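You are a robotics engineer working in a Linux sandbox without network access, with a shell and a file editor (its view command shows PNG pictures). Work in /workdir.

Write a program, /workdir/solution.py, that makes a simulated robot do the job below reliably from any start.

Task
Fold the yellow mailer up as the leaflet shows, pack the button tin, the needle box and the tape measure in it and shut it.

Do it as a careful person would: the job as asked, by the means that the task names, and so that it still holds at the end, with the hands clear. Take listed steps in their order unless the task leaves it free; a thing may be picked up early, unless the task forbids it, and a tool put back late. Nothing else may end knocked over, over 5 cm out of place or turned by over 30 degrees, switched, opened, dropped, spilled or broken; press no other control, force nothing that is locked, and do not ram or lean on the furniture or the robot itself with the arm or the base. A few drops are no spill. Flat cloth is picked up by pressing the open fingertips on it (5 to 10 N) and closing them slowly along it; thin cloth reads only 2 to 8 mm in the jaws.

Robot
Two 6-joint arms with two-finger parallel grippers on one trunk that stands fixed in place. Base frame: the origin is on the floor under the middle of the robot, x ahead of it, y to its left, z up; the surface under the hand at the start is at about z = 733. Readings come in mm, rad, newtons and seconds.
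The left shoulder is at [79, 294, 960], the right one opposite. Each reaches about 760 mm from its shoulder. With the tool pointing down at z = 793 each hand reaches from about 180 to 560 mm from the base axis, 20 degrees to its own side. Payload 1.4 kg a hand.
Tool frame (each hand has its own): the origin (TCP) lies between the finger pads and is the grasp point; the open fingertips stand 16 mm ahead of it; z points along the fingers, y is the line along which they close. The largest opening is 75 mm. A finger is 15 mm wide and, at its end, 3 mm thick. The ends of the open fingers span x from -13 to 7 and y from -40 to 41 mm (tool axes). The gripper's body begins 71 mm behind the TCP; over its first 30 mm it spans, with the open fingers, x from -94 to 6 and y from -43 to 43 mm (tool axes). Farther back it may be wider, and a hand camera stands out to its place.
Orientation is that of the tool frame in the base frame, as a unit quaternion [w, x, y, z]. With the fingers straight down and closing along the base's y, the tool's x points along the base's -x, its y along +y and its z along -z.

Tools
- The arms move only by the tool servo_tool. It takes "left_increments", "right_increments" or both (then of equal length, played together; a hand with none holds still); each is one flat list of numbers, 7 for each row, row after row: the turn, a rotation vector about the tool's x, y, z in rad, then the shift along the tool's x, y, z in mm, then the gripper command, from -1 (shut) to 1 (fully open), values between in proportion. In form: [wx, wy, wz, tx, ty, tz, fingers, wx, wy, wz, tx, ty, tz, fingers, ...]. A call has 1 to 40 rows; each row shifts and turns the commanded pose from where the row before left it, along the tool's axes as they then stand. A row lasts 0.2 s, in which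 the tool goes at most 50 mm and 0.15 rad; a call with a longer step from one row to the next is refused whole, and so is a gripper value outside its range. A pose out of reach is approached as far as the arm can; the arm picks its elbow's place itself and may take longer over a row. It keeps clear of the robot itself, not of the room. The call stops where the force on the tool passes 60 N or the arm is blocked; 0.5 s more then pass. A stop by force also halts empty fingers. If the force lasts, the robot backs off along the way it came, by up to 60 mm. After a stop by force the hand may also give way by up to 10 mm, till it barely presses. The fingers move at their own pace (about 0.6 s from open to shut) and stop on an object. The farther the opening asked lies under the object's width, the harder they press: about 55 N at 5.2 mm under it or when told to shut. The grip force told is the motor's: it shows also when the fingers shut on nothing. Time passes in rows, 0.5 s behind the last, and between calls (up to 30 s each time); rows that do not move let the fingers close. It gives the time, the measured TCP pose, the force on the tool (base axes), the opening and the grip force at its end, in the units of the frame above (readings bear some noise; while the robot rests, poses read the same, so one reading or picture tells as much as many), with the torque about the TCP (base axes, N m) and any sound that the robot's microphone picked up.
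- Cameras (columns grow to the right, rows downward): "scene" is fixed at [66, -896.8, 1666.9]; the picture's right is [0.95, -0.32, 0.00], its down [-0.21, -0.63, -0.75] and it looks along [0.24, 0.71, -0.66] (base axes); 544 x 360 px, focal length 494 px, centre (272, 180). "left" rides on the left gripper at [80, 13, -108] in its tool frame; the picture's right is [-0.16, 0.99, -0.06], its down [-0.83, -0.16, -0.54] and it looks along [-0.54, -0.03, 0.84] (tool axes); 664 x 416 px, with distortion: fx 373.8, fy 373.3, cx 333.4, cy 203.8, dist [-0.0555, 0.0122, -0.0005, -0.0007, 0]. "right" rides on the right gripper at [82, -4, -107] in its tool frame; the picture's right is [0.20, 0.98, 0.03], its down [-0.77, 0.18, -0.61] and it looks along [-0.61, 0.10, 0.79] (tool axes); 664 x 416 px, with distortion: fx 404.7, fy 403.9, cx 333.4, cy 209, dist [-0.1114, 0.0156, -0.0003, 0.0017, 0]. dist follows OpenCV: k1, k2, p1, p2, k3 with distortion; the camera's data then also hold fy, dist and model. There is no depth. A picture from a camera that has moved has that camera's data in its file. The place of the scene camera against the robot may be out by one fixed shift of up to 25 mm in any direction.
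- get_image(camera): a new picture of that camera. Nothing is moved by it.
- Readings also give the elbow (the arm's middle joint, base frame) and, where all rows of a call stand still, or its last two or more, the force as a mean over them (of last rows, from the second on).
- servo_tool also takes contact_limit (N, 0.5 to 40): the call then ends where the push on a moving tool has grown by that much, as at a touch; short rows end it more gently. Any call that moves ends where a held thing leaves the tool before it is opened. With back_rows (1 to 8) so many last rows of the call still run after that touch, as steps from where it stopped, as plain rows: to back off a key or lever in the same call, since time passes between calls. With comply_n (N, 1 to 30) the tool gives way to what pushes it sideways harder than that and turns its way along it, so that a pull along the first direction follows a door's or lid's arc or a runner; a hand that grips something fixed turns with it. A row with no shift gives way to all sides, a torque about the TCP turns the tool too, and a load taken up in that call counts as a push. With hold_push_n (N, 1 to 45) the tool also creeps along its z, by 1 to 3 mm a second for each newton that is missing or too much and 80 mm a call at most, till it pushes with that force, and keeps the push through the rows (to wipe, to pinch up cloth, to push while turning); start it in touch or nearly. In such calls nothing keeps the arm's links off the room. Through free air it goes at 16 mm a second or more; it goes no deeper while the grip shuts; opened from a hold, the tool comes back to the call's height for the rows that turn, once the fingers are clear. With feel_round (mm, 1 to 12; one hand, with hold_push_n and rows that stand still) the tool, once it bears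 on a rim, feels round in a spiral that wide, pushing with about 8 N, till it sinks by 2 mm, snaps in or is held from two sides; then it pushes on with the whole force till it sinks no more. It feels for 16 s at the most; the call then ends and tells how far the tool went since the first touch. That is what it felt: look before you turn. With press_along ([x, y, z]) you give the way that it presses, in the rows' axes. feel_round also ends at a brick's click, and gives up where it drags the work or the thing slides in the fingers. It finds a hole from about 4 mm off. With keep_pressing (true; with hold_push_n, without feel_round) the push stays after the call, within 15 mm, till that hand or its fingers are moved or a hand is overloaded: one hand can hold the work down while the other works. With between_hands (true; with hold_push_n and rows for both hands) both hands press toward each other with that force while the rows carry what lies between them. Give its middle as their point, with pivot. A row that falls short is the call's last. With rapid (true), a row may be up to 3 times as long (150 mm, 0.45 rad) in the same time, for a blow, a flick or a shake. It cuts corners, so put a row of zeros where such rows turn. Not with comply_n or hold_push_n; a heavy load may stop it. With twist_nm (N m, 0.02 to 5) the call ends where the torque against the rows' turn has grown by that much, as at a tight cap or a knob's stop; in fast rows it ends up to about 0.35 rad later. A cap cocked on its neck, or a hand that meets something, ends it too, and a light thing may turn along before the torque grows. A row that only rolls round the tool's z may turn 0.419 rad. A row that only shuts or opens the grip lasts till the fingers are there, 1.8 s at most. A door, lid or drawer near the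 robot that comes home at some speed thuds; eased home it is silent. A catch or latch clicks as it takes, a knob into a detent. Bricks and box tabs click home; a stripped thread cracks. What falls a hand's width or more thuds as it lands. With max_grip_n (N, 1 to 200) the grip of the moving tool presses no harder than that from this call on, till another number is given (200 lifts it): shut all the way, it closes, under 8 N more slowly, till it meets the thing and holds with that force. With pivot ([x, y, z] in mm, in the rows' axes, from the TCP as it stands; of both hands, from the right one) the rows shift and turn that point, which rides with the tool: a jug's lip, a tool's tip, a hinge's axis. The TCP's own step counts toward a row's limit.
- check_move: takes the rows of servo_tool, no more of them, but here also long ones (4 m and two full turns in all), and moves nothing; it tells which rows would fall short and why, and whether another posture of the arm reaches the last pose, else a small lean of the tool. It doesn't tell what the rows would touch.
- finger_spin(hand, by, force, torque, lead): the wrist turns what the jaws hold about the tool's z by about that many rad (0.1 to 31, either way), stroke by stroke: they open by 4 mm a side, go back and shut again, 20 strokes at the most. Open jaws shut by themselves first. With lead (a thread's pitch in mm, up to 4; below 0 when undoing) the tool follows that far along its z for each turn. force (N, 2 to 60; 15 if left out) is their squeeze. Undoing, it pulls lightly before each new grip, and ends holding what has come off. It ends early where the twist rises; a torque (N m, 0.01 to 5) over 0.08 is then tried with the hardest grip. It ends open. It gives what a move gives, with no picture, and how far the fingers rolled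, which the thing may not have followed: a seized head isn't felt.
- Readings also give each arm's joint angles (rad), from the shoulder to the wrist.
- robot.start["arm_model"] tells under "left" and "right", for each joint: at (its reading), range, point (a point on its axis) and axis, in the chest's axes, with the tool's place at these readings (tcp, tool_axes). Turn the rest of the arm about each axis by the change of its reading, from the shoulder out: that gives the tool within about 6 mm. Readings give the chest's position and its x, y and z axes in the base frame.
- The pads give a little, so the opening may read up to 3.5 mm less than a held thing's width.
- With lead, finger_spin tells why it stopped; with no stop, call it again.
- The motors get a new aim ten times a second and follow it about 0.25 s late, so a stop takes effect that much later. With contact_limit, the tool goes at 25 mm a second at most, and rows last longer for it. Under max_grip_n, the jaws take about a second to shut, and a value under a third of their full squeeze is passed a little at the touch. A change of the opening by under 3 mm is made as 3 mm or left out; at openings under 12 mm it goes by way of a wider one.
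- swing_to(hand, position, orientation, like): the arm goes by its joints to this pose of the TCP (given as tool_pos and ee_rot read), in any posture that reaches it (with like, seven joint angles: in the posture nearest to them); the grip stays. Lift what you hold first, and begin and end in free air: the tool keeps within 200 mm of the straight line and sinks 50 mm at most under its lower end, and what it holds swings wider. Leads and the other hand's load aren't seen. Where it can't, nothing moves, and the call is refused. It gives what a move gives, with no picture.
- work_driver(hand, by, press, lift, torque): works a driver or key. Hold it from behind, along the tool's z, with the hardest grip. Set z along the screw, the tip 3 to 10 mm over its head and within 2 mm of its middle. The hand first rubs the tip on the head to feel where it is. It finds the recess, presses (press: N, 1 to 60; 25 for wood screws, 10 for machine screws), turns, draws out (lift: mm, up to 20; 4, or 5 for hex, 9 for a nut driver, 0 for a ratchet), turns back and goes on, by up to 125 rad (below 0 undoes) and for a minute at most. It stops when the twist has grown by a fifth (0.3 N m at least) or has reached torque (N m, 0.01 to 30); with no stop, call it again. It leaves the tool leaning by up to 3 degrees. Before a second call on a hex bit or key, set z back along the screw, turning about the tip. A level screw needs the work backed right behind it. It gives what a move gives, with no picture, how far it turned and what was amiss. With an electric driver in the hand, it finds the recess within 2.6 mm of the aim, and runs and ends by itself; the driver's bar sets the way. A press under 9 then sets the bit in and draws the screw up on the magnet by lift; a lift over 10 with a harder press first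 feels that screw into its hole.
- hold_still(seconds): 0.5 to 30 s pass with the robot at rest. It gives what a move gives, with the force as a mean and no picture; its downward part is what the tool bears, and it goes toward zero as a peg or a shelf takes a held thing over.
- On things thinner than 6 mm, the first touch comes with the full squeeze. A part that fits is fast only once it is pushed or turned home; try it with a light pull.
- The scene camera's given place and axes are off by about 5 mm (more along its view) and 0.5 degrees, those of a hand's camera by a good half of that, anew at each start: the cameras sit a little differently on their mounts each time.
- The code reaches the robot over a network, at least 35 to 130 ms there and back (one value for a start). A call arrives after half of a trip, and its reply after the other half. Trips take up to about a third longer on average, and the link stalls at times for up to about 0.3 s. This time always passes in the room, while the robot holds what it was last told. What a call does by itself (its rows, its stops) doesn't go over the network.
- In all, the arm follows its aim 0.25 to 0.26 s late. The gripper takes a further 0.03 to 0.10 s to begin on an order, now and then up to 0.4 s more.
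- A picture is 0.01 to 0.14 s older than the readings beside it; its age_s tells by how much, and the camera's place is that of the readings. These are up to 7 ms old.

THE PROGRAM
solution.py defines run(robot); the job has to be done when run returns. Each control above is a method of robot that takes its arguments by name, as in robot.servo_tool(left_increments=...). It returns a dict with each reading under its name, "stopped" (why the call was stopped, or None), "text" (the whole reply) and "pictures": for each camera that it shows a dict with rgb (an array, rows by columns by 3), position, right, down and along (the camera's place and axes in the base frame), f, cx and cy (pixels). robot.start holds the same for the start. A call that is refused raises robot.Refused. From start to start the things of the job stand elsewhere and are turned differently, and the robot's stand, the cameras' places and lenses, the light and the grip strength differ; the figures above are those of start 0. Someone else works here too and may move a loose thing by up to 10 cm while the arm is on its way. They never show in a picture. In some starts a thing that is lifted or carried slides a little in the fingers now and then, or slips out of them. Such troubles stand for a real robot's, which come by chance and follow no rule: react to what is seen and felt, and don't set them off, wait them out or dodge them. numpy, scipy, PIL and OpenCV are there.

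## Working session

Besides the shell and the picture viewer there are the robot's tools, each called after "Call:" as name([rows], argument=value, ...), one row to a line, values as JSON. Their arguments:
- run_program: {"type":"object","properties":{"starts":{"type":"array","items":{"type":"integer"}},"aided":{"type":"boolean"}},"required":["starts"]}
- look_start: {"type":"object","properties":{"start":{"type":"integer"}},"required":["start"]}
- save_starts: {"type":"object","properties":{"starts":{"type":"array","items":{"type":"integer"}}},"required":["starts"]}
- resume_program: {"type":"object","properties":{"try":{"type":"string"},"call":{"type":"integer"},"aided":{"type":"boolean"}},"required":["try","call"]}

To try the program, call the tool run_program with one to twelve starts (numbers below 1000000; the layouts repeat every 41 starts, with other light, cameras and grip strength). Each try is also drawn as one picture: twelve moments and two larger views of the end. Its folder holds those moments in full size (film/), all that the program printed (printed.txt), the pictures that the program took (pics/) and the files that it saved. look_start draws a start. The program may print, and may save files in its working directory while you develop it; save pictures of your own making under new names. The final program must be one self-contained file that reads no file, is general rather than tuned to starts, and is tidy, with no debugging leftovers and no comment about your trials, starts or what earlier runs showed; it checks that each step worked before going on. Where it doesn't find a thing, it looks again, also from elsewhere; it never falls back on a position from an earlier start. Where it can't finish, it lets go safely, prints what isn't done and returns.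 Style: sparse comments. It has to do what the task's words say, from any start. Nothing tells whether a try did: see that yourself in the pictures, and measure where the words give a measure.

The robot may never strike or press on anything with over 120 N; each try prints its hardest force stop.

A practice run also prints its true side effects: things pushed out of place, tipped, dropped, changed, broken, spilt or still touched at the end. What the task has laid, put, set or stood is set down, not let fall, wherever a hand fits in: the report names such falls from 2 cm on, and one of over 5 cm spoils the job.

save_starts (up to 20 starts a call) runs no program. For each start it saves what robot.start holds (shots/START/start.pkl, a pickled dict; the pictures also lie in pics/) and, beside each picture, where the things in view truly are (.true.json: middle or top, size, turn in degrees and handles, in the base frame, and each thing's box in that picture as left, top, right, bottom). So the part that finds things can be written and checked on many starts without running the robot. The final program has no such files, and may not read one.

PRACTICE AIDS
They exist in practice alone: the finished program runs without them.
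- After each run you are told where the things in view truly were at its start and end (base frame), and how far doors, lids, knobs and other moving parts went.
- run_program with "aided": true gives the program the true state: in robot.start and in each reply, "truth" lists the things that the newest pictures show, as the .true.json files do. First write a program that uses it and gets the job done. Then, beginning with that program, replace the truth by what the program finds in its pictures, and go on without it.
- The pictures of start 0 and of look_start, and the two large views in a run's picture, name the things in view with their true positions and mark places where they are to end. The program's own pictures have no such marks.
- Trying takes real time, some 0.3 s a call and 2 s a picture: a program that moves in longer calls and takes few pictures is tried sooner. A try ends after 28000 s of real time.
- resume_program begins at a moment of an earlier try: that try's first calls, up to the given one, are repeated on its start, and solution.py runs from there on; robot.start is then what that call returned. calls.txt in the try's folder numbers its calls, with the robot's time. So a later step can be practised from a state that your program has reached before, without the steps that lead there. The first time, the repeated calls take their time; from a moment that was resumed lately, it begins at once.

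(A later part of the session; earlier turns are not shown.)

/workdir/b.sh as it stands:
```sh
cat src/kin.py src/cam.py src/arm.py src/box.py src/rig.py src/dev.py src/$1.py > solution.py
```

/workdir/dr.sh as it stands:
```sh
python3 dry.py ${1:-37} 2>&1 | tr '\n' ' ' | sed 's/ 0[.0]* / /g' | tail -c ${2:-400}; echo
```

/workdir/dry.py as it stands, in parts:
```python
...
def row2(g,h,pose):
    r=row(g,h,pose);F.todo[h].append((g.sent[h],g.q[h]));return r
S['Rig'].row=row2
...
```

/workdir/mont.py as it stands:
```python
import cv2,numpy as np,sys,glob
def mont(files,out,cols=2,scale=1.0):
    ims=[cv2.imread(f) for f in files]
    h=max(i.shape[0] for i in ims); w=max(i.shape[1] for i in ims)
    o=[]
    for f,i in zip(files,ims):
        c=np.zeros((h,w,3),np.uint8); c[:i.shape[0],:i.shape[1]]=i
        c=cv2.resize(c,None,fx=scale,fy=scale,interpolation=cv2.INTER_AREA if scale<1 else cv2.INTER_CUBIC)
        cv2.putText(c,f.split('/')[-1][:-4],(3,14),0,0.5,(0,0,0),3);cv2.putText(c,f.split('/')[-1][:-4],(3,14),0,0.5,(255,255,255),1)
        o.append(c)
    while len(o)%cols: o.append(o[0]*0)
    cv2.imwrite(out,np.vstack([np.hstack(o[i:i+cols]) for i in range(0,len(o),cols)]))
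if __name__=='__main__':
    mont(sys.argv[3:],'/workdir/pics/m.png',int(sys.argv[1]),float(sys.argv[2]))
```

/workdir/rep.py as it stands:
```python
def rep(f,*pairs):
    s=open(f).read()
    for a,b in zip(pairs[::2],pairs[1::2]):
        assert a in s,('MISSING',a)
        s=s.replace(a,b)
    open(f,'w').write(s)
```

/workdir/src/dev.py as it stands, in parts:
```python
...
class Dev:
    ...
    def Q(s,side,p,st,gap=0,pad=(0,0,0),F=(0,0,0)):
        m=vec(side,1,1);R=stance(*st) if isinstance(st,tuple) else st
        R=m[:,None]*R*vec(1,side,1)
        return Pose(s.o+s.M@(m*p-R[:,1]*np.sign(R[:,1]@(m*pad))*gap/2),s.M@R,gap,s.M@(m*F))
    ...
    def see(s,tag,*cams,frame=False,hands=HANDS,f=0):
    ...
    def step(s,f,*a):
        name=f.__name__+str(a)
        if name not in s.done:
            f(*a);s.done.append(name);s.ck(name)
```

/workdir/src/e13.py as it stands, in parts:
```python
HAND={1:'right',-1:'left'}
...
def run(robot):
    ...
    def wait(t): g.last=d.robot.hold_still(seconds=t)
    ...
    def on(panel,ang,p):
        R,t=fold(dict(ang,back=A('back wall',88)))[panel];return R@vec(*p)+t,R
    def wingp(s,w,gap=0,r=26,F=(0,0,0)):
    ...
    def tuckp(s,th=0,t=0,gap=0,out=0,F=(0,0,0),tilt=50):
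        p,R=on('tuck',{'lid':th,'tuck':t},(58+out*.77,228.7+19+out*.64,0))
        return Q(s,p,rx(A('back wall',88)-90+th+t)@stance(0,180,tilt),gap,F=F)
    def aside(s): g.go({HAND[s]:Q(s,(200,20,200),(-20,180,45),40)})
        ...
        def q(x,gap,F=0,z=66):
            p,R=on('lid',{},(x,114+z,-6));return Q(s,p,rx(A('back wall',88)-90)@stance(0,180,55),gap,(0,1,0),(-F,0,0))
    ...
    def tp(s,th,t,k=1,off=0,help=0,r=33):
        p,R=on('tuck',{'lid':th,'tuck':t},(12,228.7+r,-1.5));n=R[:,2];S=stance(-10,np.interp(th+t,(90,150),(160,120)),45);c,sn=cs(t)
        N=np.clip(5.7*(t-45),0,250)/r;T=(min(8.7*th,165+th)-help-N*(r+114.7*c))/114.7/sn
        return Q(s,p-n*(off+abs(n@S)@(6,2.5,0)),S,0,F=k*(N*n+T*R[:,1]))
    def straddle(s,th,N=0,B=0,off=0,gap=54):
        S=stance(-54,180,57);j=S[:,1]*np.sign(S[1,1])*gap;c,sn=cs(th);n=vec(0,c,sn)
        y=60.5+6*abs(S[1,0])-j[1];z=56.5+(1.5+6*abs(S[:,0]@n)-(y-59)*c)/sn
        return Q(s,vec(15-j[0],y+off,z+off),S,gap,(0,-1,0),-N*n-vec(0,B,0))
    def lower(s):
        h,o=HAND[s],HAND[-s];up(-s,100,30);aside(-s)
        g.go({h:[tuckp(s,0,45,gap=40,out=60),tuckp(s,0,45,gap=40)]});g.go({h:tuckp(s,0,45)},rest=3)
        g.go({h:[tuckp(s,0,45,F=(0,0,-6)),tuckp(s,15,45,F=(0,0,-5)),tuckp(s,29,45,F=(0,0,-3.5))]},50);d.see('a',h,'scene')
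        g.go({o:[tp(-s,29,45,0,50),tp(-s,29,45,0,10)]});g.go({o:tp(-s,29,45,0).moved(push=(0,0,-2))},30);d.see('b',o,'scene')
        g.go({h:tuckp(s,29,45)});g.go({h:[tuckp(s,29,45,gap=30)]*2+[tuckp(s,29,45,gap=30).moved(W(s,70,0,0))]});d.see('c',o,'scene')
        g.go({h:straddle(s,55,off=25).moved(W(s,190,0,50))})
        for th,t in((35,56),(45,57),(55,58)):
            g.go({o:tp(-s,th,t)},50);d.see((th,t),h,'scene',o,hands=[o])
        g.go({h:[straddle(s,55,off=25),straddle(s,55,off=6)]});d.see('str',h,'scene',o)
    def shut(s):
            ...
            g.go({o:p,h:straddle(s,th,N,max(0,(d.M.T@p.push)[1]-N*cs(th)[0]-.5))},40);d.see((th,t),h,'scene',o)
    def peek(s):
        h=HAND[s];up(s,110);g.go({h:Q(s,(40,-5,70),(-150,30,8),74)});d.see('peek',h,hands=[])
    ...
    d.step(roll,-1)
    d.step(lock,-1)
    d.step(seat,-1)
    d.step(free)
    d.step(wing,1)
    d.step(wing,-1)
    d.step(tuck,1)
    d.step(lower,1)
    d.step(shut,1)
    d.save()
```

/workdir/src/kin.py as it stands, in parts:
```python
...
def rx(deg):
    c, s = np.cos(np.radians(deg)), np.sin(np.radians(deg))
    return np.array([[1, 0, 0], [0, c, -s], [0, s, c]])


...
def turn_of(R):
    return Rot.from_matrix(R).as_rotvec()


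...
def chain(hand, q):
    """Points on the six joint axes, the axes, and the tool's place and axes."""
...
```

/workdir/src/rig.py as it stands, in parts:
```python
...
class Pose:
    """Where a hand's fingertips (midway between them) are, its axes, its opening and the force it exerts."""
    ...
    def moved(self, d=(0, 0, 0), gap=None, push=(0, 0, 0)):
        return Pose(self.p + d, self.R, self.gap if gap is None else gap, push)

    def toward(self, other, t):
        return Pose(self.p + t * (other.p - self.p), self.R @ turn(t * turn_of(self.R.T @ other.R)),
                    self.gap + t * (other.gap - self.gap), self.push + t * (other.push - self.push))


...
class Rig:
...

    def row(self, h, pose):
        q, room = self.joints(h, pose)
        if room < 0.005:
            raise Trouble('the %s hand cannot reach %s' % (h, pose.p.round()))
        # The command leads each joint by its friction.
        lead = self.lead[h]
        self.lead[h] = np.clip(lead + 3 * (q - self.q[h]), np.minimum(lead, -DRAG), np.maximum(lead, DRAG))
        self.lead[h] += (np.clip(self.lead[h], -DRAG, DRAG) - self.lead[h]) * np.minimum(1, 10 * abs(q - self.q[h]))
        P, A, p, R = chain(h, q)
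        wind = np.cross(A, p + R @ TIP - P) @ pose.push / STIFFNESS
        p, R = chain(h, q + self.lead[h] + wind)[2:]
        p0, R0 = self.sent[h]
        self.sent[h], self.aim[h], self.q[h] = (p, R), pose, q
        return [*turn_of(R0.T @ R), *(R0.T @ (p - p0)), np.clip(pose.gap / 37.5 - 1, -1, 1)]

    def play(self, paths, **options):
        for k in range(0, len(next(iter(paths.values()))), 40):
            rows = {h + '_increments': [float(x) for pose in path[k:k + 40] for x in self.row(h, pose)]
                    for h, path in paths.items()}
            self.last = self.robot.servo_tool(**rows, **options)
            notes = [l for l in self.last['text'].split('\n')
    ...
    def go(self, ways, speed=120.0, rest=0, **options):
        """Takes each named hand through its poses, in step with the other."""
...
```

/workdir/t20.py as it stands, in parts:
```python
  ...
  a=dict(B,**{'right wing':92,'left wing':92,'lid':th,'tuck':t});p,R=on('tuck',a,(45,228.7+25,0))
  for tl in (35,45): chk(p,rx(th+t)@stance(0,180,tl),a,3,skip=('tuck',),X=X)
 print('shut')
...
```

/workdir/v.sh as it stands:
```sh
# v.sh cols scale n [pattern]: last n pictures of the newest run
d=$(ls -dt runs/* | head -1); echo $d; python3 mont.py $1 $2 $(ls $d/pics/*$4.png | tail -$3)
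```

```bash
cd /workdir && python3 - <<'E'
from rep import rep
rep('src/rig.py',"""        p, R = chain(h, q + self.lead[h] + wind)[2:]
        p0, R0 = self.sent[h]
        self.sent[h], self.aim[h], self.q[h] = (p, R), pose, q
        return [*turn_of(R0.T @ R), *(R0.T @ (p - p0)), np.clip(pose.gap / 37.5 - 1, -1, 1)]

    def play(self, paths, **options):
        for k in range(0, len(next(iter(paths.values()))), 40):
            rows = {h + '_increments': [float(x) for pose in path[k:k + 40] for x in self.row(h, pose)]
                    for h, path in paths.items()}
""","""        self.aim[h], self.q[h] = pose, q
        out = Pose(*chain(h, q + self.lead[h] + wind)[2:], pose.gap)
        out.q = q
        return out

    def row(self, h, pose):
        p0, R0 = self.sent[h]
        self.sent[h] = pose.p, pose.R
        return [*turn_of(R0.T @ pose.R), *(R0.T @ (pose.p - p0)), np.clip(pose.gap / 37.5 - 1, -1, 1)]

    def play(self, paths, **options):
        orders = {h: [Pose(*self.sent[h], self.aim[h].gap)] for h in paths}
        for poses in zip(*paths.values()):
            legs = {h: (orders[h][-1], self.command(h, pose)) for h, pose in zip(paths, poses)}
            n = int(max(max(np.linalg.norm(b.p - a.p) / 48, np.linalg.norm(turn_of(a.R.T @ b.R)) / 0.145)
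                        for a, b in legs.values())) + 1
            for h, (a, b) in legs.items():
                orders[h] += [a.toward(b, (k + 1) / n).moved(gap=b.gap) for k in range(n)]
                for o in orders[h][-n:]:
                    o.q = b.q
        paths = {h: o[1:] for h, o in orders.items()}
        for k in range(0, len(next(iter(paths.values()))), 40):
            rows = {h + '_increments': [float(x) for pose in path[k:k + 40] for x in self.row(h, pose)]
                    for h, path in paths.items()}
""","    def row(self, h, pose):\n        q, room","    def command(self, h, pose):\n        q, room")
rep('dry.py',"(g.sent[h],g.q[h])","(g.sent[h],pose.q)")
rep('src/e13.py',"dict(ang,back=A('back wall',88))","dict(ang,back=90)","rx(A('back wall',88)-90+th+t)","rx(th+t)")
E
sh b.sh e13; sh dr.sh 37 150
```

```text
 0 0 0 <seat(-1,)> ; <free()> ; <wing(1,)> ; <wing(-1,)> ; <tuck(1,)> ; <lower(1,)> ; (70, 106) {'cc': 34}; (75, 102) {'cc': 32}; <shut(1,)> ; end ;  
```

Call:
resume_program(try="055_start37", call=399, aided=true)

```text
start 37: the program crashed; ended at 574 s after 15 calls; force stops 0; side effects: mk box flap is still touched; picture: runs/062_start37/film.png
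truly, at the start (base frame, mm): yellow mailer middle [350.0, -85.0, 741.0], turned -92.0 degrees; button tin middle [355.0, 258.0, 751.0], turned 73.0 degrees; yellow mailer inside top [354.0, -86.0, 742.0], turned -92.0 degrees; needle box middle [380.0, -393.0, 750.0], turned -5.0 degrees; tape measure middle [513.0, 229.0, 748.0], turned -30.0 degrees; yellow mailer left front ear middle [268.0, 38.0, 741.0], turned to -0.0 degrees (shut 90.0, open 0.0); yellow mailer left wall top middle [355.0, 71.0, 741.0], turned to 0.0 degrees (shut 90.0, open 0.0); yellow mailer left outer wall middle [354.0, 41.0, 741.0], turned to -0.0 degrees (shut 90.0, open 0.0); yellow mailer left inner wall middle [356.0, 102.0, 741.0], turned to 0.0 degrees (shut 90.0, open 0.0); yellow mailer right front ear middle [261.0, -203.0, 741.0], turned to -0.0 degrees (shut 90.0, open 0.0); yellow mailer right outer wall middle [346.0, -211.0, 741.0], turned to -0.0 degrees (shut 90.0, open 0.0); yellow mailer front wall middle [264.0, -83.0, 741.0], turned to 0.0 degrees (shut 90.0, open 0.0); yellow mailer right wall top middle [345.0, -242.0, 741.0], turned to 0.0 degrees (shut 90.0, open 0.0); yellow mailer right inner wall middle [344.0, -272.0, 741.0], turned to 0.0 degrees (shut 90.0, open 0.0); yellow mailer left back ear middle [439.0, 33.0, 741.0], turned to 0.0 degrees (shut 90.0, open 0.0); yellow mailer right back ear middle [431.0, -209.0, 741.0], turned to 0.0 degrees (shut 90.0, open 0.0)
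truly, at the end (base frame, mm): yellow mailer middle [428.0, 5.0, 741.0], turned -85.0 degrees; button tin middle [355.0, 258.0, 751.0], turned 73.0 degrees; yellow mailer inside top [432.0, 5.0, 742.0], turned -85.0 degrees; needle box middle [380.0, -393.0, 750.0], turned -5.0 degrees; tape measure middle [513.0, 229.0, 748.0], turned -30.0 degrees; yellow mailer tuck flap middle [414.0, 4.0, 905.0], turned to 52.6 degrees (shut 90.0, open 0.0); yellow mailer right lid wing middle [450.0, -81.0, 841.0], turned to 88.6 degrees (shut 90.0, open 0.0); yellow mailer lid middle [461.0, 8.0, 848.0], turned to 23.4 degrees (shut 90.0, open 0.0); yellow mailer left lid wing middle [435.0, 94.0, 841.0], turned to 88.1 degrees (shut 90.0, open 0.0); yellow mailer right wall top middle [436.0, -90.0, 796.0], turned to 91.7 degrees (shut 90.0, open 0.0); yellow mailer right outer wall middle [436.0, -93.0, 769.0], turned to 89.5 degrees (shut 90.0, open 0.0); yellow mailer right front ear middle [403.0, -92.0, 767.0], turned to 89.5 degrees (shut 90.0, open 0.0); yellow mailer right inner wall middle [435.0, -86.0, 769.0], turned to 87.6 degrees (shut 90.0, open 0.0); yellow mailer left wall top middle [420.0, 100.0, 796.0], turned to 93.5 degrees (shut 90.0, open 0.0); yellow mailer front wall middle [369.0, 0.0, 768.0], turned to 90.1 degrees (shut 90.0, open 0.0); yellow mailer left inner wall middle [420.0, 96.0, 768.0], turned to 85.7 degrees (shut 90.0, open 0.0)
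truly, parts that move: yellow mailer left front ear turns from 90 (shut) to 0 (open) degrees: -0 at the start, -0 to 89.5 on the way, 89.5 at the end; yellow mailer left wall top turns from 90 (shut) to 0 (open) degrees: 0 at the start, 0 to 93.5 on the way, 93.5 at the end; yellow mailer left outer wall turns from 90 (shut) to 0 (open) degrees: -0 at the start, -0 to 89.5 on the way, 89.5 at the end; yellow mailer left inner wall turns from 90 (shut) to 0 (open) degrees: 0 at the start, 0 to 85.7 on the way, 85.7 at the end; yellow mailer right front ear turns from 90 (shut) to 0 (open) degrees: -0 at the start, -0 to 89.5 on the way, 89.5 at the end; yellow mailer right outer wall turns from 90 (shut) to 0 (open) degrees: -0 at the start, -0 to 89.5 on the way, 89.5 at the end; yellow mailer front wall turns from 90 (shut) to 0 (open) degrees: 0 at the start, 0 to 90.1 on the way, 90.1 at the end; yellow mailer right wall top turns from 90 (shut) to 0 (open) degrees: 0 at the start, 0 to 91.7 on the way, 91.7 at the end
a | b=91 lid=24 tuck=50 | box (0,-2,2) -85 0 | l e(-2,1,1) F(0,-1,1) g38 r e(0,-1,2) F(-1,1,6) g2
b |  | box (0,-1,2) -85 0 | l e(-2,6,1) F(-1,-2,3) g0 r e(0,-1,2) F(0,0,4) g2
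c | lid=23 tuck=53 | box (0,-1,2) -85 0 | l e(-1,5,0) F(1,0,2) g0 r e(0,-3,-2) F(-2,1,-1) g30
Traceback (most recent call last):
  File "solution.py", line 604, in run
    d.step(lower,1)
    ~~~~~~^^^^^^^^^
  File "solution.py", line 399, in step
    f(*a);s.done.append(name);s.ck(name)
    ~^^^^
  File "solution.py", line 559, in lower
    g.go({h:straddle(s,55,off=25).moved(W(s,190,0,50))})
    ~~~~^^^^^^^^^^^^^^^^^^^^^^^^^^^^^^^^^^^^^^^^^^^^^^^^
  File "solution.py", line 316, in go
    self.play({h: p[1:] + p[-1:] * rest for h, p in paths.items()}, **options)
    ~~~~~~~~~^^^^^^^^^^^^^^^^^^^^^^^^^^^^^^^^^^^^^^^^^^^^^^^^^^^^^^^^^^^^^^^^^
  File "solution.py", line 284, in play
    legs = {h: (orders[h][-1], self.command(h, pose)) for h, pose in zip(paths, poses)}
                               ~~~~~~~~~~~~^^^^^^^^^
  File "solution.py", line 264, in command
    raise Trouble('the %s hand cannot reach %s' % (h, pose.p.round()))
<run_path>.Trouble: the right hand cannot reach [ 520. -181.  878.]
```

```bash
cd /workdir && python3 - <<'E'
from rep import rep
rep('src/e13.py',"straddle(s,55,off=25).moved(W(s,190,0,50))","straddle(s,55,off=15).moved(W(s,150,0,30))","[straddle(s,55,off=25),","[straddle(s,55,off=18),")
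E
sh b.sh e13
```

```text
(no output)
```

Call:
resume_program(try="055_start37", call=399, aided=true)

```text
start 37: the program ran to its end; ended at 600 s after 66 calls; force stops 0; side effects: mk box back is still touched; mk box lid is still touched; mk box flap is still touched; picture: runs/063_start37/film.png
truly, at the start (base frame, mm): yellow mailer middle [350.0, -85.0, 741.0], turned -92.0 degrees; button tin middle [355.0, 258.0, 751.0], turned 73.0 degrees; yellow mailer inside top [354.0, -86.0, 742.0], turned -92.0 degrees; needle box middle [380.0, -393.0, 750.0], turned -5.0 degrees; tape measure middle [513.0, 229.0, 748.0], turned -30.0 degrees; yellow mailer left front ear middle [268.0, 38.0, 741.0], turned to -0.0 degrees (shut 90.0, open 0.0); yellow mailer left wall top middle [355.0, 71.0, 741.0], turned to 0.0 degrees (shut 90.0, open 0.0); yellow mailer left outer wall middle [354.0, 41.0, 741.0], turned to -0.0 degrees (shut 90.0, open 0.0); yellow mailer left inner wall middle [356.0, 102.0, 741.0], turned to 0.0 degrees (shut 90.0, open 0.0); yellow mailer right front ear middle [261.0, -203.0, 741.0], turned to -0.0 degrees (shut 90.0, open 0.0); yellow mailer right outer wall middle [346.0, -211.0, 741.0], turned to -0.0 degrees (shut 90.0, open 0.0); yellow mailer front wall middle [264.0, -83.0, 741.0], turned to 0.0 degrees (shut 90.0, open 0.0); yellow mailer right wall top middle [345.0, -242.0, 741.0], turned to 0.0 degrees (shut 90.0, open 0.0); yellow mailer right inner wall middle [344.0, -272.0, 741.0], turned to 0.0 degrees (shut 90.0, open 0.0); yellow mailer left back ear middle [439.0, 33.0, 741.0], turned to 0.0 degrees (shut 90.0, open 0.0); yellow mailer right back ear middle [431.0, -209.0, 741.0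], turned to 0.0 degrees (shut 90.0, open 0.0)
truly, at the end (base frame, mm): yellow mailer middle [426.0, 11.0, 741.0], turned -93.0 degrees; button tin middle [355.0, 258.0, 751.0], turned 73.0 degrees; needle box middle [380.0, -393.0, 750.0], turned -5.0 degrees; tape measure middle [513.0, 229.0, 748.0], turned -30.0 degrees; yellow mailer tuck flap middle [385.0, 13.0, 817.0], turned to 128.1 degrees (shut 90.0, open 0.0); yellow mailer back wall middle [484.0, 8.0, 768.0], turned to 91.4 degrees (shut 90.0, open 0.0); yellow mailer front wall middle [367.0, 14.0, 768.0], turned to 90.1 degrees (shut 90.0, open 0.0); yellow mailer lid middle [431.0, 10.0, 818.0], turned to 65.7 degrees (shut 90.0, open 0.0); yellow mailer right lid wing middle [417.0, -77.0, 800.0], turned to 88.6 degrees (shut 90.0, open 0.0); yellow mailer left lid wing middle [426.0, 98.0, 800.0], turned to 88.1 degrees (shut 90.0, open 0.0); yellow mailer right wall top middle [421.0, -85.0, 796.0], turned to 91.6 degrees (shut 90.0, open 0.0); yellow mailer right inner wall middle [422.0, -81.0, 769.0], turned to 87.6 degrees (shut 90.0, open 0.0); yellow mailer left wall top middle [431.0, 106.0, 796.0], turned to 93.5 degrees (shut 90.0, open 0.0); yellow mailer right outer wall middle [421.0, -88.0, 769.0], turned to 89.5 degrees (shut 90.0, open 0.0); yellow mailer left outer wall middle [431.0, 109.0, 769.0], turned to 89.5 degrees (shut 90.0, open 0.0); leaflet middle [738.0, -145.0, 872.0], turned -90.0 degrees
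truly, parts that move: yellow mailer left front ear turns from 90 (shut) to 0 (open) degrees: -0 at the start, -0 to 89.5 on the way, 89.5 at the end; yellow mailer left wall top turns from 90 (shut) to 0 (open) degrees: 0 at the start, 0 to 93.5 on the way, 93.5 at the end; yellow mailer left outer wall turns from 90 (shut) to 0 (open) degrees: -0 at the start, -0 to 89.5 on the way, 89.5 at the end; yellow mailer left inner wall turns from 90 (shut) to 0 (open) degrees: 0 at the start, 0 to 85.7 on the way, 85.7 at the end; yellow mailer right front ear turns from 90 (shut) to 0 (open) degrees: -0 at the start, -0 to 89.5 on the way, 89.5 at the end; yellow mailer right outer wall turns from 90 (shut) to 0 (open) degrees: -0 at the start, -0 to 89.5 on the way, 89.5 at the end; yellow mailer front wall turns from 90 (shut) to 0 (open) degrees: 0 at the start, 0 to 90.1 on the way, 90.1 at the end; yellow mailer right wall top turns from 90 (shut) to 0 (open) degrees: 0 at the start, 0 to 91.7 on the way, 91.6 at the end
a | b=91 lid=24 tuck=50 | box (0,-1,2) -85 0 | l e(-2,1,1) F(0,-1,1) g38 r e(-1,-1,2) F(0,1,5) g2
b |  | box (0,-1,2) -85 0 | l e(-1,6,0) F(1,2,2) g0 r e(-1,-1,2) F(-1,0,3) g2
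c | tuck=52 | box (0,-1,2) -85 0 | l e(-1,6,0) F(1,1,2) g0 r e(-1,-3,-1) F(0,0,-2) g30
(35, 56) | lid=30 tuck=65 | box (0,-1,2) -85 0 | l e(-2,1,1) F(0,3,2) g0
(45, 57) | lid=40 tuck=66 | box (0,-1,2) -85 0 | l e(-2,2,1) F(0,2,3) g0
(55, 58) | lid=51 | box (0,-1,2) -85 0 | l e(-3,1,-1) F(0,0,3) g0
str | tuck=65 | box (0,0,2) -85 0 | l e(-3,1,-1) F(-1,0,2) g0 r e(0,-2,-4) F(-1,7,-1) g54
CK lower(1,) 432
(55, 58) |  | box (0,0,2) -85 0 | l e(-3,1,-1) F(-1,-1,2) g0 r e(-1,1,2) F(0,5,0) g54
(55, 72) | lid=54 tuck=77 | box (-3,-1,2) -88 0 | l e(-9,1,-6) F(-1,-3,3) g0 r e(-1,-2,2) F(0,6,0) g54
(55, 86) | tuck=93 | box (-5,-3,2) -93 0 | l e(-15,4,-7) F(-4,-5,3) g0 r e(0,-5,2) F(0,11,0) g54
(56, 98) | tuck=104 | box (-6,-2,2) -93 0 | l e(-12,4,-4) F(-3,-5,2) g0 r e(1,-6,3) F(0,5,2) g54
(58, 107) | tuck=116 | box (-6,-2,2) -93 0 | l e(-9,6,0) F(2,-4,1) g0 r e(1,-5,3) F(0,1,5) g54
(64, 107) | lid=59 tuck=121 | box (-6,-2,2) -93 0 | l e(-9,8,2) F(-2,-5,-1) g0 r e(0,-5,4) F(1,3,5) g54
(70, 106) | lid=64 tuck=125 | box (-6,-2,2) -93 0 | l e(-9,11,4) F(-2,-6,2) g0 r e(-1,-5,4) F(0,4,6) g54
(75, 102) | lid=66 tuck=128 | box (-6,-2,2) -93 0 | l e(-8,15,9) F(3,-3,-1) g0 r e(-1,-5,6) F(1,4,8) g54
CK shut(1,) 465
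```

```bash
cd /workdir && python3 mont.py 3 0.7 $(ls runs/063*/pics/*.png | tail -24 | sed -n '1,3p;13,15p;22,24p')
```

```text
(no output)
```

View /workdir/pics/m.png

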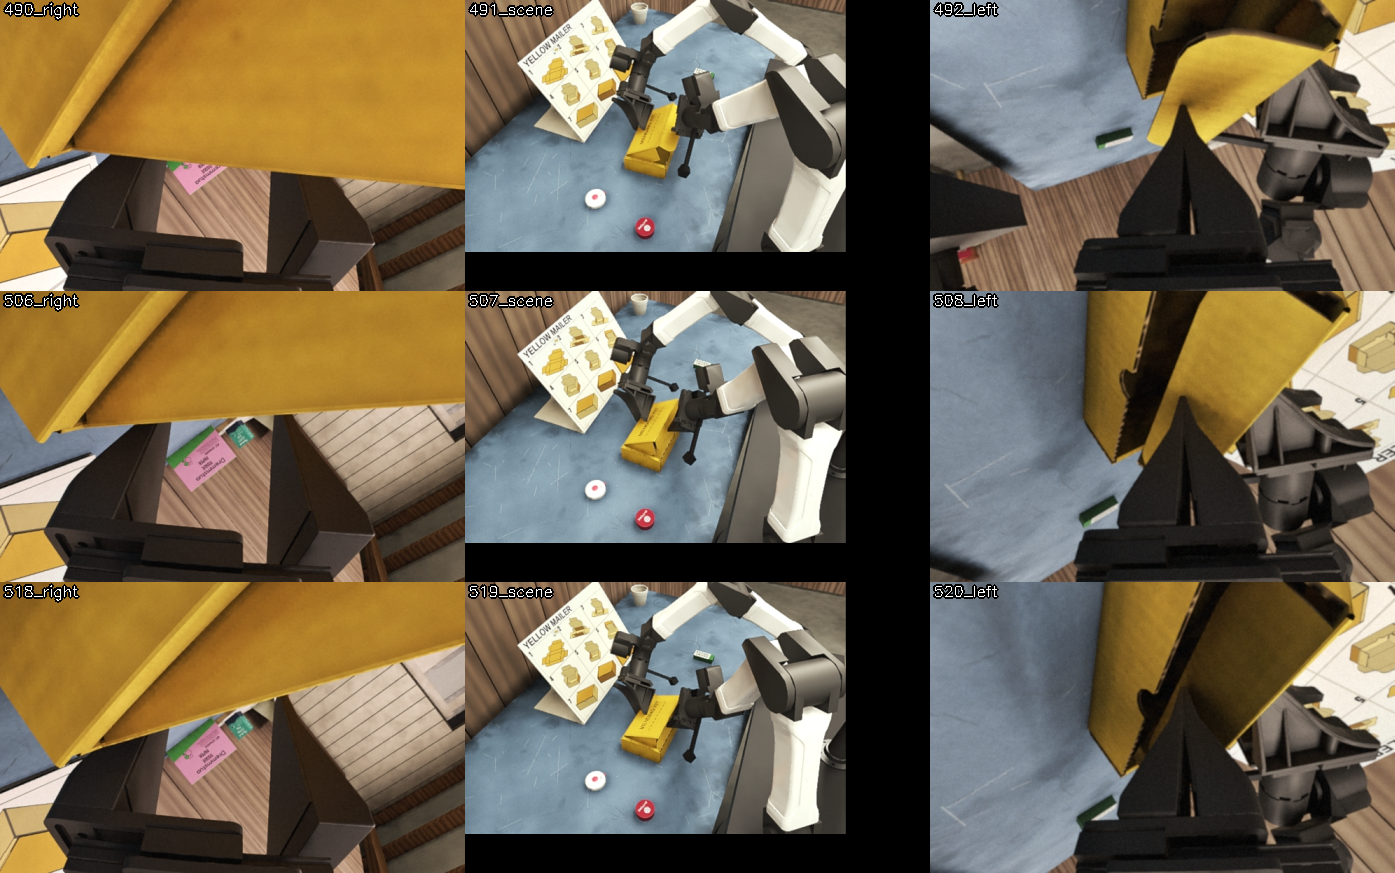

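```bash
cd /workdir && python3 - <<'E'
from rep import rep
rep('src/e13.py',"    def peek(s):",'''    def home(s):
        h,o=HAND[s],HAND[-s]
        g.go({h:straddle(s,76,10,0),o:tp(-s,70,104,.6,help=200)},40);d.see('a',o,'scene')
        g.go({h:straddle(s,78,10,0),o:tp(-s,68,90,0,5)},40);d.see('b',o,'scene')
        q=lambda y,z,F=0:Q(-s,(12,y,z),(-30,150,30),0,F=(0,0,-F))
        g.go({o:[q(-85,110),q(-45,110)]});d.see('c',o,'scene')
        for z,F in((80,2),(70,3),(62,4),(60,8),(60,16)):
            g.go({o:q(-45,z,F)},40,rest=2);d.see((z,F),o,'scene')
            if z==70: g.go({h:[straddle(s,78),straddle(s,78,off=10),straddle(s,78,off=10).moved(W(s,120,0,60))]})
        g.go({o:[q(-45,62),q(-45,130)]},60);d.see('up',o,'scene');wait(20);d.see('late',o,'scene')
    def peek(s):''',"    d.step(shut,1)\n","    d.step(shut,1)\n    d.step(home,1)\n")
E
sh b.sh e13; sh dr.sh 37 200
```

```text
.2 0 0     0.2 35.0 0 <lock(-1,)> ; 0 0 0 0 <seat(-1,)> ; <free()> ; <wing(1,)> ; <wing(-1,)> ; <tuck(1,)> ; <lower(1,)> ; (70, 106) {'cc': 34}; (75, 102) {'cc': 32}; <shut(1,)> ; <home(1,)> ; end ;  
```

Call:
resume_program(try="063_start37", call=465, aided=true)

```text
start 37: the program ran to its end; ended at 640 s after 32 calls; force stops 0; side effects: none; picture: runs/064_start37/film.png
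truly, at the start (base frame, mm): yellow mailer middle [350.0, -85.0, 741.0], turned -92.0 degrees; button tin middle [355.0, 258.0, 751.0], turned 73.0 degrees; yellow mailer inside top [354.0, -86.0, 742.0], turned -92.0 degrees; needle box middle [380.0, -393.0, 750.0], turned -5.0 degrees; tape measure middle [513.0, 229.0, 748.0], turned -30.0 degrees; yellow mailer left front ear middle [268.0, 38.0, 741.0], turned to -0.0 degrees (shut 90.0, open 0.0); yellow mailer left wall top middle [355.0, 71.0, 741.0], turned to 0.0 degrees (shut 90.0, open 0.0); yellow mailer left outer wall middle [354.0, 41.0, 741.0], turned to -0.0 degrees (shut 90.0, open 0.0); yellow mailer left inner wall middle [356.0, 102.0, 741.0], turned to 0.0 degrees (shut 90.0, open 0.0); yellow mailer right front ear middle [261.0, -203.0, 741.0], turned to -0.0 degrees (shut 90.0, open 0.0); yellow mailer right outer wall middle [346.0, -211.0, 741.0], turned to -0.0 degrees (shut 90.0, open 0.0); yellow mailer front wall middle [264.0, -83.0, 741.0], turned to 0.0 degrees (shut 90.0, open 0.0); yellow mailer right wall top middle [345.0, -242.0, 741.0], turned to 0.0 degrees (shut 90.0, open 0.0); yellow mailer right inner wall middle [344.0, -272.0, 741.0], turned to 0.0 degrees (shut 90.0, open 0.0); yellow mailer left back ear middle [439.0, 33.0, 741.0], turned to 0.0 degrees (shut 90.0, open 0.0); yellow mailer right back ear middle [431.0, -209.0, 741.0], turned to 0.0 degrees (shut 90.0, open 0.0)
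truly, at the end (base frame, mm): button tin middle [355.0, 258.0, 751.0], turned 73.0 degrees; needle box middle [380.0, -393.0, 750.0], turned -5.0 degrees; tape measure middle [513.0, 229.0, 748.0], turned -30.0 degrees; yellow mailer lid middle [425.0, 9.0, 793.0], turned to 91.3 degrees (shut 90.0, open 0.0); yellow mailer right wall top middle [419.0, -86.0, 796.0], turned to 91.6 degrees (shut 90.0, open 0.0); yellow mailer front wall middle [365.0, 12.0, 768.0], turned to 89.3 degrees (shut 90.0, open 0.0); yellow mailer tuck flap middle [368.0, 12.0, 767.0], turned to 88.3 degrees (shut 90.0, open 0.0); yellow mailer right lid wing middle [419.0, -79.0, 773.0], turned to 88.9 degrees (shut 90.0, open 0.0); yellow mailer right outer wall middle [418.0, -90.0, 769.0], turned to 89.5 degrees (shut 90.0, open 0.0); yellow mailer right inner wall middle [419.0, -83.0, 769.0], turned to 87.6 degrees (shut 90.0, open 0.0); yellow mailer left wall top middle [430.0, 104.0, 796.0], turned to 93.5 degrees (shut 90.0, open 0.0); yellow mailer left lid wing middle [429.0, 96.0, 773.0], turned to 88.9 degrees (shut 90.0, open 0.0); yellow mailer left inner wall middle [429.0, 100.0, 768.0], turned to 85.7 degrees (shut 90.0, open 0.0); yellow mailer left outer wall middle [430.0, 107.0, 769.0], turned to 89.5 degrees (shut 90.0, open 0.0); yellow mailer back wall middle [483.0, 5.0, 768.0], turned to 91.1 degrees (shut 90.0, open 0.0); leaflet middle [738.0, -145.0, 872.0], turned -90.0 degrees
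truly, parts that move: yellow mailer left front ear turns from 90 (shut) to 0 (open) degrees: -0 at the start, -0 to 89.5 on the way, 89.5 at the end; yellow mailer left wall top turns from 90 (shut) to 0 (open) degrees: 0 at the start, 0 to 93.5 on the way, 93.5 at the end; yellow mailer left outer wall turns from 90 (shut) to 0 (open) degrees: -0 at the start, -0 to 89.5 on the way, 89.5 at the end; yellow mailer left inner wall turns from 90 (shut) to 0 (open) degrees: 0 at the start, 0 to 85.7 on the way, 85.7 at the end; yellow mailer right front ear turns from 90 (shut) to 0 (open) degrees: -0 at the start, -0 to 89.5 on the way, 89.5 at the end; yellow mailer right outer wall turns from 90 (shut) to 0 (open) degrees: -0 at the start, -0 to 89.5 on the way, 89.5 at the end; yellow mailer front wall turns from 90 (shut) to 0 (open) degrees: 0 at the start, 0 to 90.1 on the way, 89.3 at the end; yellow mailer right wall top turns from 90 (shut) to 0 (open) degrees: 0 at the start, 0 to 91.7 on the way, 91.6 at the end
a | lid=68 tuck=115 | box (-6,-2,2) -93 0 | l e(-9,6,-2) F(0,-2,-3) g0 r e(-1,-5,4) F(1,-3,12) g55
b | lid=84 tuck=95 | box (-6,-7,2) -93 0 | l e(-3,0,-1) F(2,2,-1) g0 r e(0,-9,-5) F(0,1,8) g54
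c |  | box (-6,-7,2) -93 0 | l e(0,2,1) F(-2,-2,0) g0 r e(0,-9,-5) F(1,1,10) g54
(80, 2) |  | box (-6,-7,2) -93 0 | l e(-9,-7,-10) F(0,0,1) g0 r e(0,-9,-5) F(0,1,8) g54
(70, 3) | lid=91 tuck=88 | box (-6,-8,2) -93 0 | l e(-11,-10,-12) F(1,-2,0) g0 r e(0,-9,-8) F(-1,1,8) g54
(62, 4) |  | box (-5,-6,2) -93 0 | l e(-9,-9,-6) F(0,-1,2) g0 r e(-1,-2,-4) F(1,-1,0) g54
(60, 8) |  | box (-5,-6,2) -93 0 | l e(-9,-9,-4) F(-2,-2,11) g0 r e(-1,-2,-4) F(0,-1,0) g54
(60, 16) |  | box (-5,-6,2) -93 0 | l e(-7,-9,-4) F(-1,-1,18) g0 r e(-1,-2,-4) F(0,-1,0) g54
up |  | box (-4,-5,2) -93 0 | l e(0,1,1) F(-1,0,-2) g0 r e(-1,-2,-4) F(0,-1,0) g54
late |  | box (-4,-5,2) -93 0 | l e(0,2,1) F(0,1,-1) g0 r e(-1,-2,-4) F(0,-1,-1) g54
CK home(1,) 497
```

```bash
cd /workdir
cp src/e13.py src/e13_full.py; sh v.sh 2 1.0 2
```

```text
runs/064_start37
```

View /workdir/pics/m.png

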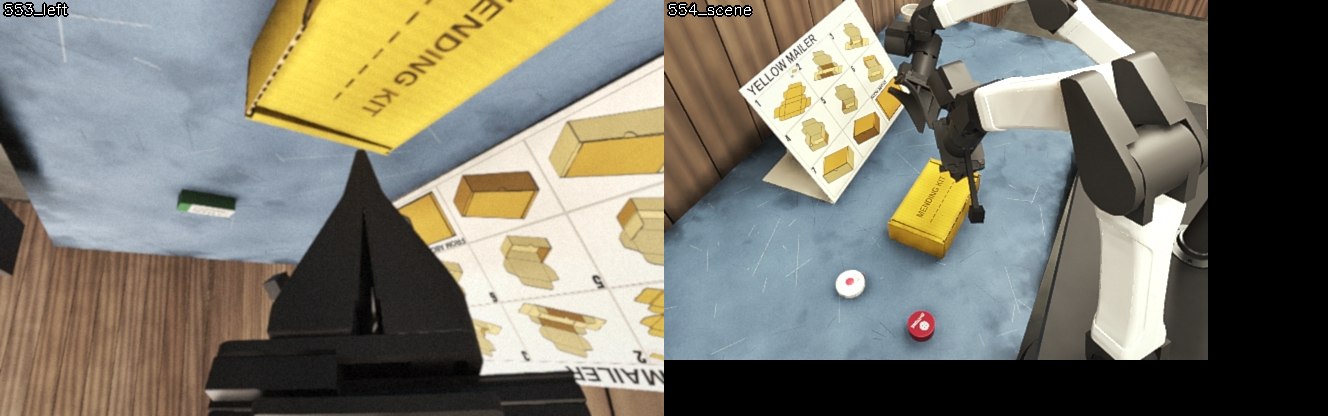

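```bash
cd /workdir && cat t5.py devcal.py t10.py; ls *.py *.pkl; ls runs/006* | head; cat src/e2.py src/e3.py | head -40
```

```text
import pickle,sys
exec(open('src/kin.py').read()+open('src/cam.py').read())
np.set_printoptions(precision=2,suppress=True,linewidth=200)
half=[[(10.5,-113.5),(95,-113.5)],[(96,-111.7),(123.7,-109.7),(149,-95.7),(149,-66)],[(154,-56),(211.7,-53),(211.7,-44)],[(211.7,-18),(211.7,18)],[(211.7,44),(211.7,53),(154,56)],[(149,66),(149,95.7),(123.7,109.7),(100,111.5)],[(105,124.3),(116.7,138.3),(132,165),(132,205.7),(87.5,221.3)],[(82.3,232),(82,256)],[(62,277),(0,277)],
 [(89.3,18.7),(89.3,43),(93.7,43),(93.7,18.7),(89.3,18.7)],[(89.3,-43),(89.3,-18.7),(93.7,-18.7),(93.7,-43),(89.3,-43)]]
P=[];N=[]
for pl in half:
    for a,b in zip(pl,pl[1:]):
        a=vec(*a);b=vec(*b);n=max(1,int(np.linalg.norm(b-a)/4));t=unit(b-a)
        for i in range(n):
            p=a+(b-a)*(i+.5)/n
            for s in (1,-1): P.append([s*p[0],p[1],0]);N.append([s*t[1],-t[0],0])
P=np.array(P);N=np.array(N)
def fit(v,p,R):
    im=v.rgb.astype('f4'); yel=(im[...,0]+im[...,1])/2-im[...,2]; val=im.max(-1)
    for rad in (70,50,30,15,8,4,3):
        uv,ok=v.pixels((P-p)@R);n=v.pixels((P+N-p)@R)[0]-uv;n/=np.linalg.norm(n,axis=1)[:,None]+1e-9
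        s=np.arange(-rad-8,rad+8.1,.5)
        g=(uv[:,None]+n[:,None]*s[:,None]).astype('f4')
        Y=cv2.remap(yel,g,None,1,borderMode=cv2.BORDER_REPLICATE);V=cv2.remap(val,g,None,1)
        Rr=cv2.remap(im[...,0],g,None,1,borderMode=cv2.BORDER_REPLICATE)
        d=(Y[:,14:-18]-Y[:,18:-14])*(Y[:,10:-22]>50)*((V[:,32:]>65))
        if rad<5: d=(Rr[:,14:-18]-Rr[:,18:-14])*(d>10)
        i=(d*np.exp(-.5*(s[16:-16]/rad)**2)).argmax(1);r=np.arange(len(i));ok&=(d[r,i]>20)&(i>0)&(i<d.shape[1]-1)
        i=np.clip(i,1,d.shape[1]-2)
        off=s[16:-16][i]+np.clip(.25*(d[r,i-1]-d[r,i+1])/(d[r,i-1]-2*d[r,i]+d[r,i+1]-1e-6),-.5,.5)
        t=(uv+n*off[:,None])[ok];n=n[ok];Q=P[ok]
        f=lambda x:np.r_[((v.pixels((Q-p-x[:3])@(R@turn(x[3:]/300)))[0]-t)*n).sum(1),x[:3]*rad/30,x[3:]*.02]
        x=least_squares(f,np.zeros(6),loss='cauchy',f_scale=rad/6).x
        res=f(x)[:-6]
        p=p+x[:3];R=R@turn(x[3:]/300)
    return p,R,len(res),np.median(abs(res))
X,Y=np.meshgrid(np.arange(-230,230.01,1/3),np.arange(290,-125.,-1/3))
G=np.stack([X,Y,X*0],-1);acc=np.zeros(G.shape);wt=np.zeros(X.shape)
D={}
for run,c,yaw in (('37',vec(350,-85,742),-92),('38',vec(373,-48,731),-87.5),('13',vec(421,-17,740),-88.6)):
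  L=pickle.load(open(f'runs/006_start{run}/log.pkl','rb'));Rm=rz(yaw);D[run]=[]
  for e in L:
    v=View(e['pic']);p0=Rm.T@(v.p-c);R0=Rm.T@v.R
    p,R,n,m=fit(v,p0,R0)
    if 0:print(e['cam'],Rm@(p-p0),np.degrees(turn_of(R0.T@R)),n,round(m,2))
    if n>100 and m<0.6:
        D[run].append(dict(cam=e['cam'],p=Rm@p+c,R=Rm@R,p0=v.p,R0=v.R,read=e['read'],n=n,cmd=e['cmd']))
        if e['cam']=='scene': continue
        Xc=(G-p)@R;uv,ok=v.pixels(Xc)
        im=cv2.remap(v.rgb[:,:,::-1],uv.astype('f4'),None,1)
        dark=cv2.dilate(cv2.erode((v.rgb.max(-1)<75).astype('u1'),np.ones((9,9))),np.ones((25,25)))
        w=ok*(1-cv2.remap(dark,uv.astype('f4'),None,0))*(p[2]/np.maximum(np.linalg.norm(Xc,axis=-1),200))**6
        acc+=im*w[...,None];wt+=w
pickle.dump(D,open('cal.pkl','wb'))
im=(acc/(wt[...,None]+1e-12)).astype('u1');cv2.imwrite('pics/mosaic.png',im)
import pickle,sys
exec(open('src/kin.py').read()+open('src/cam.py').read()+open('src/arm.py').read())
np.set_printoptions(precision=2,suppress=True,linewidth=200)
D=pickle.load(open('cal.pkl','rb'))
T={('37','left'):(-.76,39.35,17.9),('37','right'):(1.97,37.2,12.7),('38','left'):(-1.55,38.39,12.52),('38','right'):(-.38,37.11,12.67),('13','left'):(.92,37.74,12.1),('13','right'):(.14,38.71,10.82)}
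O={}
for run in D:
  for h in HANDS:
    a=Arm(h);S=[]
    for e in [e for e in D[run] if e['cam']==h]:
        pt=np.array(e['read'][h+'_tool_pos']);Rt=from_quat(e['read'][h+'_ee_rot'])
        q=solve_arm(h,pt,Rt)[0];S.append((q,a.terms(q),Rt.T@(e['p0']-pt),Rt.T@e['R0'],e['p'],e['R']))
    t=T[run,h]
    def f(x):
        r=[];M=turn(np.radians(x[33:]))
        for q,tm,c,C,p,R in S:
            b,B=a.true(q,x,tm);pc=b+B@(c+x[30:33]);Rc=B@M@C
            r+=[(pc+Rc[:,2]*220-p-R[:,2]*220)/.7,np.degrees(turn_of(Rc@R.T))/.25]
        for s in (-1,1):
            r.append((unit(M@(vec(6,t[0]+s*t[1],t[2])-c))-unit(vec(6,s*39-.5,16)-c-x[30:33]))*150/.15)
        return np.r_[np.concatenate(r),x/ERRORS]
    x=least_squares(f,ERRORS*0,loss='soft_l1',f_scale=2).x;O[run,h]=x
    print(run,h,f(x)[:6*len(S)].reshape(-1,6).std(0)*([.7]*3+[.25]*3),x[18:])
pickle.dump(O,open('devcal.pkl','wb'))
import pickle,sys
exec(open('src/kin.py').read()+open('src/cam.py').read())
np.set_printoptions(precision=2,suppress=True,linewidth=200)
def tips(v,p,R):
    o=[]
    for sg in (-1,1):
        Y,Z=np.meshgrid(np.arange(-14,14,.1),np.arange(30,0,-.1))
        P=np.stack([Y*0+6,Y+sg*39,Z],-1)@R.T+p
        im=cv2.remap(v.rgb.max(-1).astype('f4'),v.pixels((P-v.p)@v.R)[0].astype('f4'),None,1)
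        dark=(im<(np.percentile(im[-60:],5)+np.median(im))/2).astype('u1')
        n,lab,st,_=cv2.connectedComponentsWithStats(dark)
        m=lab==1+st[1:,4].argmax()
        r=np.argmax(m.sum(1)>=15)
        o+=[Y[r:r+20][m[r:r+20]].mean()+sg*39,Z[r,0]]
    return o
out=[]
for s in range(41):
    d=pickle.load(open(f'shots/{s}/start.pkl','rb'))
    for h in HANDS:
        v=View(d['pictures'][h]);p=np.array(d[h+'_tool_pos']);R=from_quat(d[h+'_ee_rot'])
        out.append(tips(v,p,R))
f=lambda o:np.c_[(o[:,0]+o[:,2])/2,(o[:,2]-o[:,0])/2,(o[:,1]+o[:,3])/2,(o[:,3]-o[:,1])/2]
print(np.percentile(f(np.array(out)),[3,16,50,84,97],axis=0),f(np.array(out)).mean(0))
for run in ('37','38','13'):
  L=pickle.load(open(f'runs/006_start{run}/log.pkl','rb'))
  for h in HANDS:
    o=f(np.array([tips(View(e['pic']),np.array(e['read'][h+'_tool_pos']),from_quat(e['read'][h+'_ee_rot'])) for e in L if e['cam']==h and e['read'][h+'_opening']>74]));print(run,h,np.median(o,0),o.std(0))
cal.pkl
clear.py
crop.py
devcal.pkl
devcal.py
dry.py
keep.pkl
log.pkl
mont.py
reach.py
rep.py
solution.py
stiff.pkl
t.py
t0.py
t1.py
t10.py
t11.py
t12.py
t13.py
t2.py
t20.py
t21.py
t22.py
t3.py
t4.py
t5.py
t6.py
t7.py
t8.py
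t9.py
runs/006_start13:
calls.txt
film
film.png
log.pkl
pics
printed.txt
solution.py

runs/006_start37:
def run(robot):
    g=Rig(robot); rng=np.random.default_rng(1)
    m=[t for t in robot.start['truth'] if t['name']=='yellow mailer'][0]; c=np.array(m['centre'])
    g.play({h:g.line(h,vec(300,SIDE[h]*420,930),DOWN,-1) for h in HANDS})
    g.shot('scene')
    for h in HANDS:
        n=0
        while n<26:
            p=c+vec(rng.uniform(-100,120),rng.uniform(-150,150),rng.uniform(60,170))
            t=rng.uniform(-45,45,2)
            R=turn(np.radians([t[0],t[1],0]))@rz(-SIDE[h]*40+rng.uniform(-100,100))@DOWN
            if (p+R@vec(90,0,-108))[2]<c[2]+110: continue
            cam=p+R@vec(82,0,-108); al=R@vec(-.6,0,.8)
            if al[2]>-0.5: continue
            hit=cam+al*(c[2]-cam[2])/al[2]
            if np.linalg.norm(hit-c-vec(50,0,0))>130: continue
            path=g.line(h,p,R,[-1,-1,1,0][n%4],35)
            if min(solve_arm(h,a,b)[1] for a,b,_ in path)<0.08: continue
            g.play({h:path+[path[-1]]*3}); g.shot(h); n+=1
            if n%6==0: g.shot('scene')
        g.play({h:g.line(h,vec(330,SIDE[h]*400,900),DOWN,-1)})
    g.save()
    print(robot.check_move(left_increments=[0,0,0,0,0,0,-1])['text'])
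    print(robot.check_move(left_increments=[0,0,0,-900,0,0,-1])['text'])
def run(robot):
    g=Rig(robot)
    g.cmd={h:(vec(330,SIDE[h]*400,900),DOWN) for h in HANDS}
    def mv(h,p,R,gr):
        path=g.line(h,vec(*p),R,gr); m=min(solve_arm(h,a,b)[1] for a,b,_ in path)
        if m<0.05: print('bad',h,p,m)
        g.play({h:path+[path[-1]]*3})
    mv('right',(400,-130,870),rz(75)@ry(-60)@DOWN,1)
    for a,gr in ((-15,-1),(-15,1),(30,1),(65,1),(65,-1),(30,-1),(-60,-1),(-105,-1),(-105,1)):
        Q=rz(a)@DOWN
        mv('left',vec(425,-20,770)+Q@vec(30,0,0),Q,gr)
        g.shot('right')
    g.save()
```

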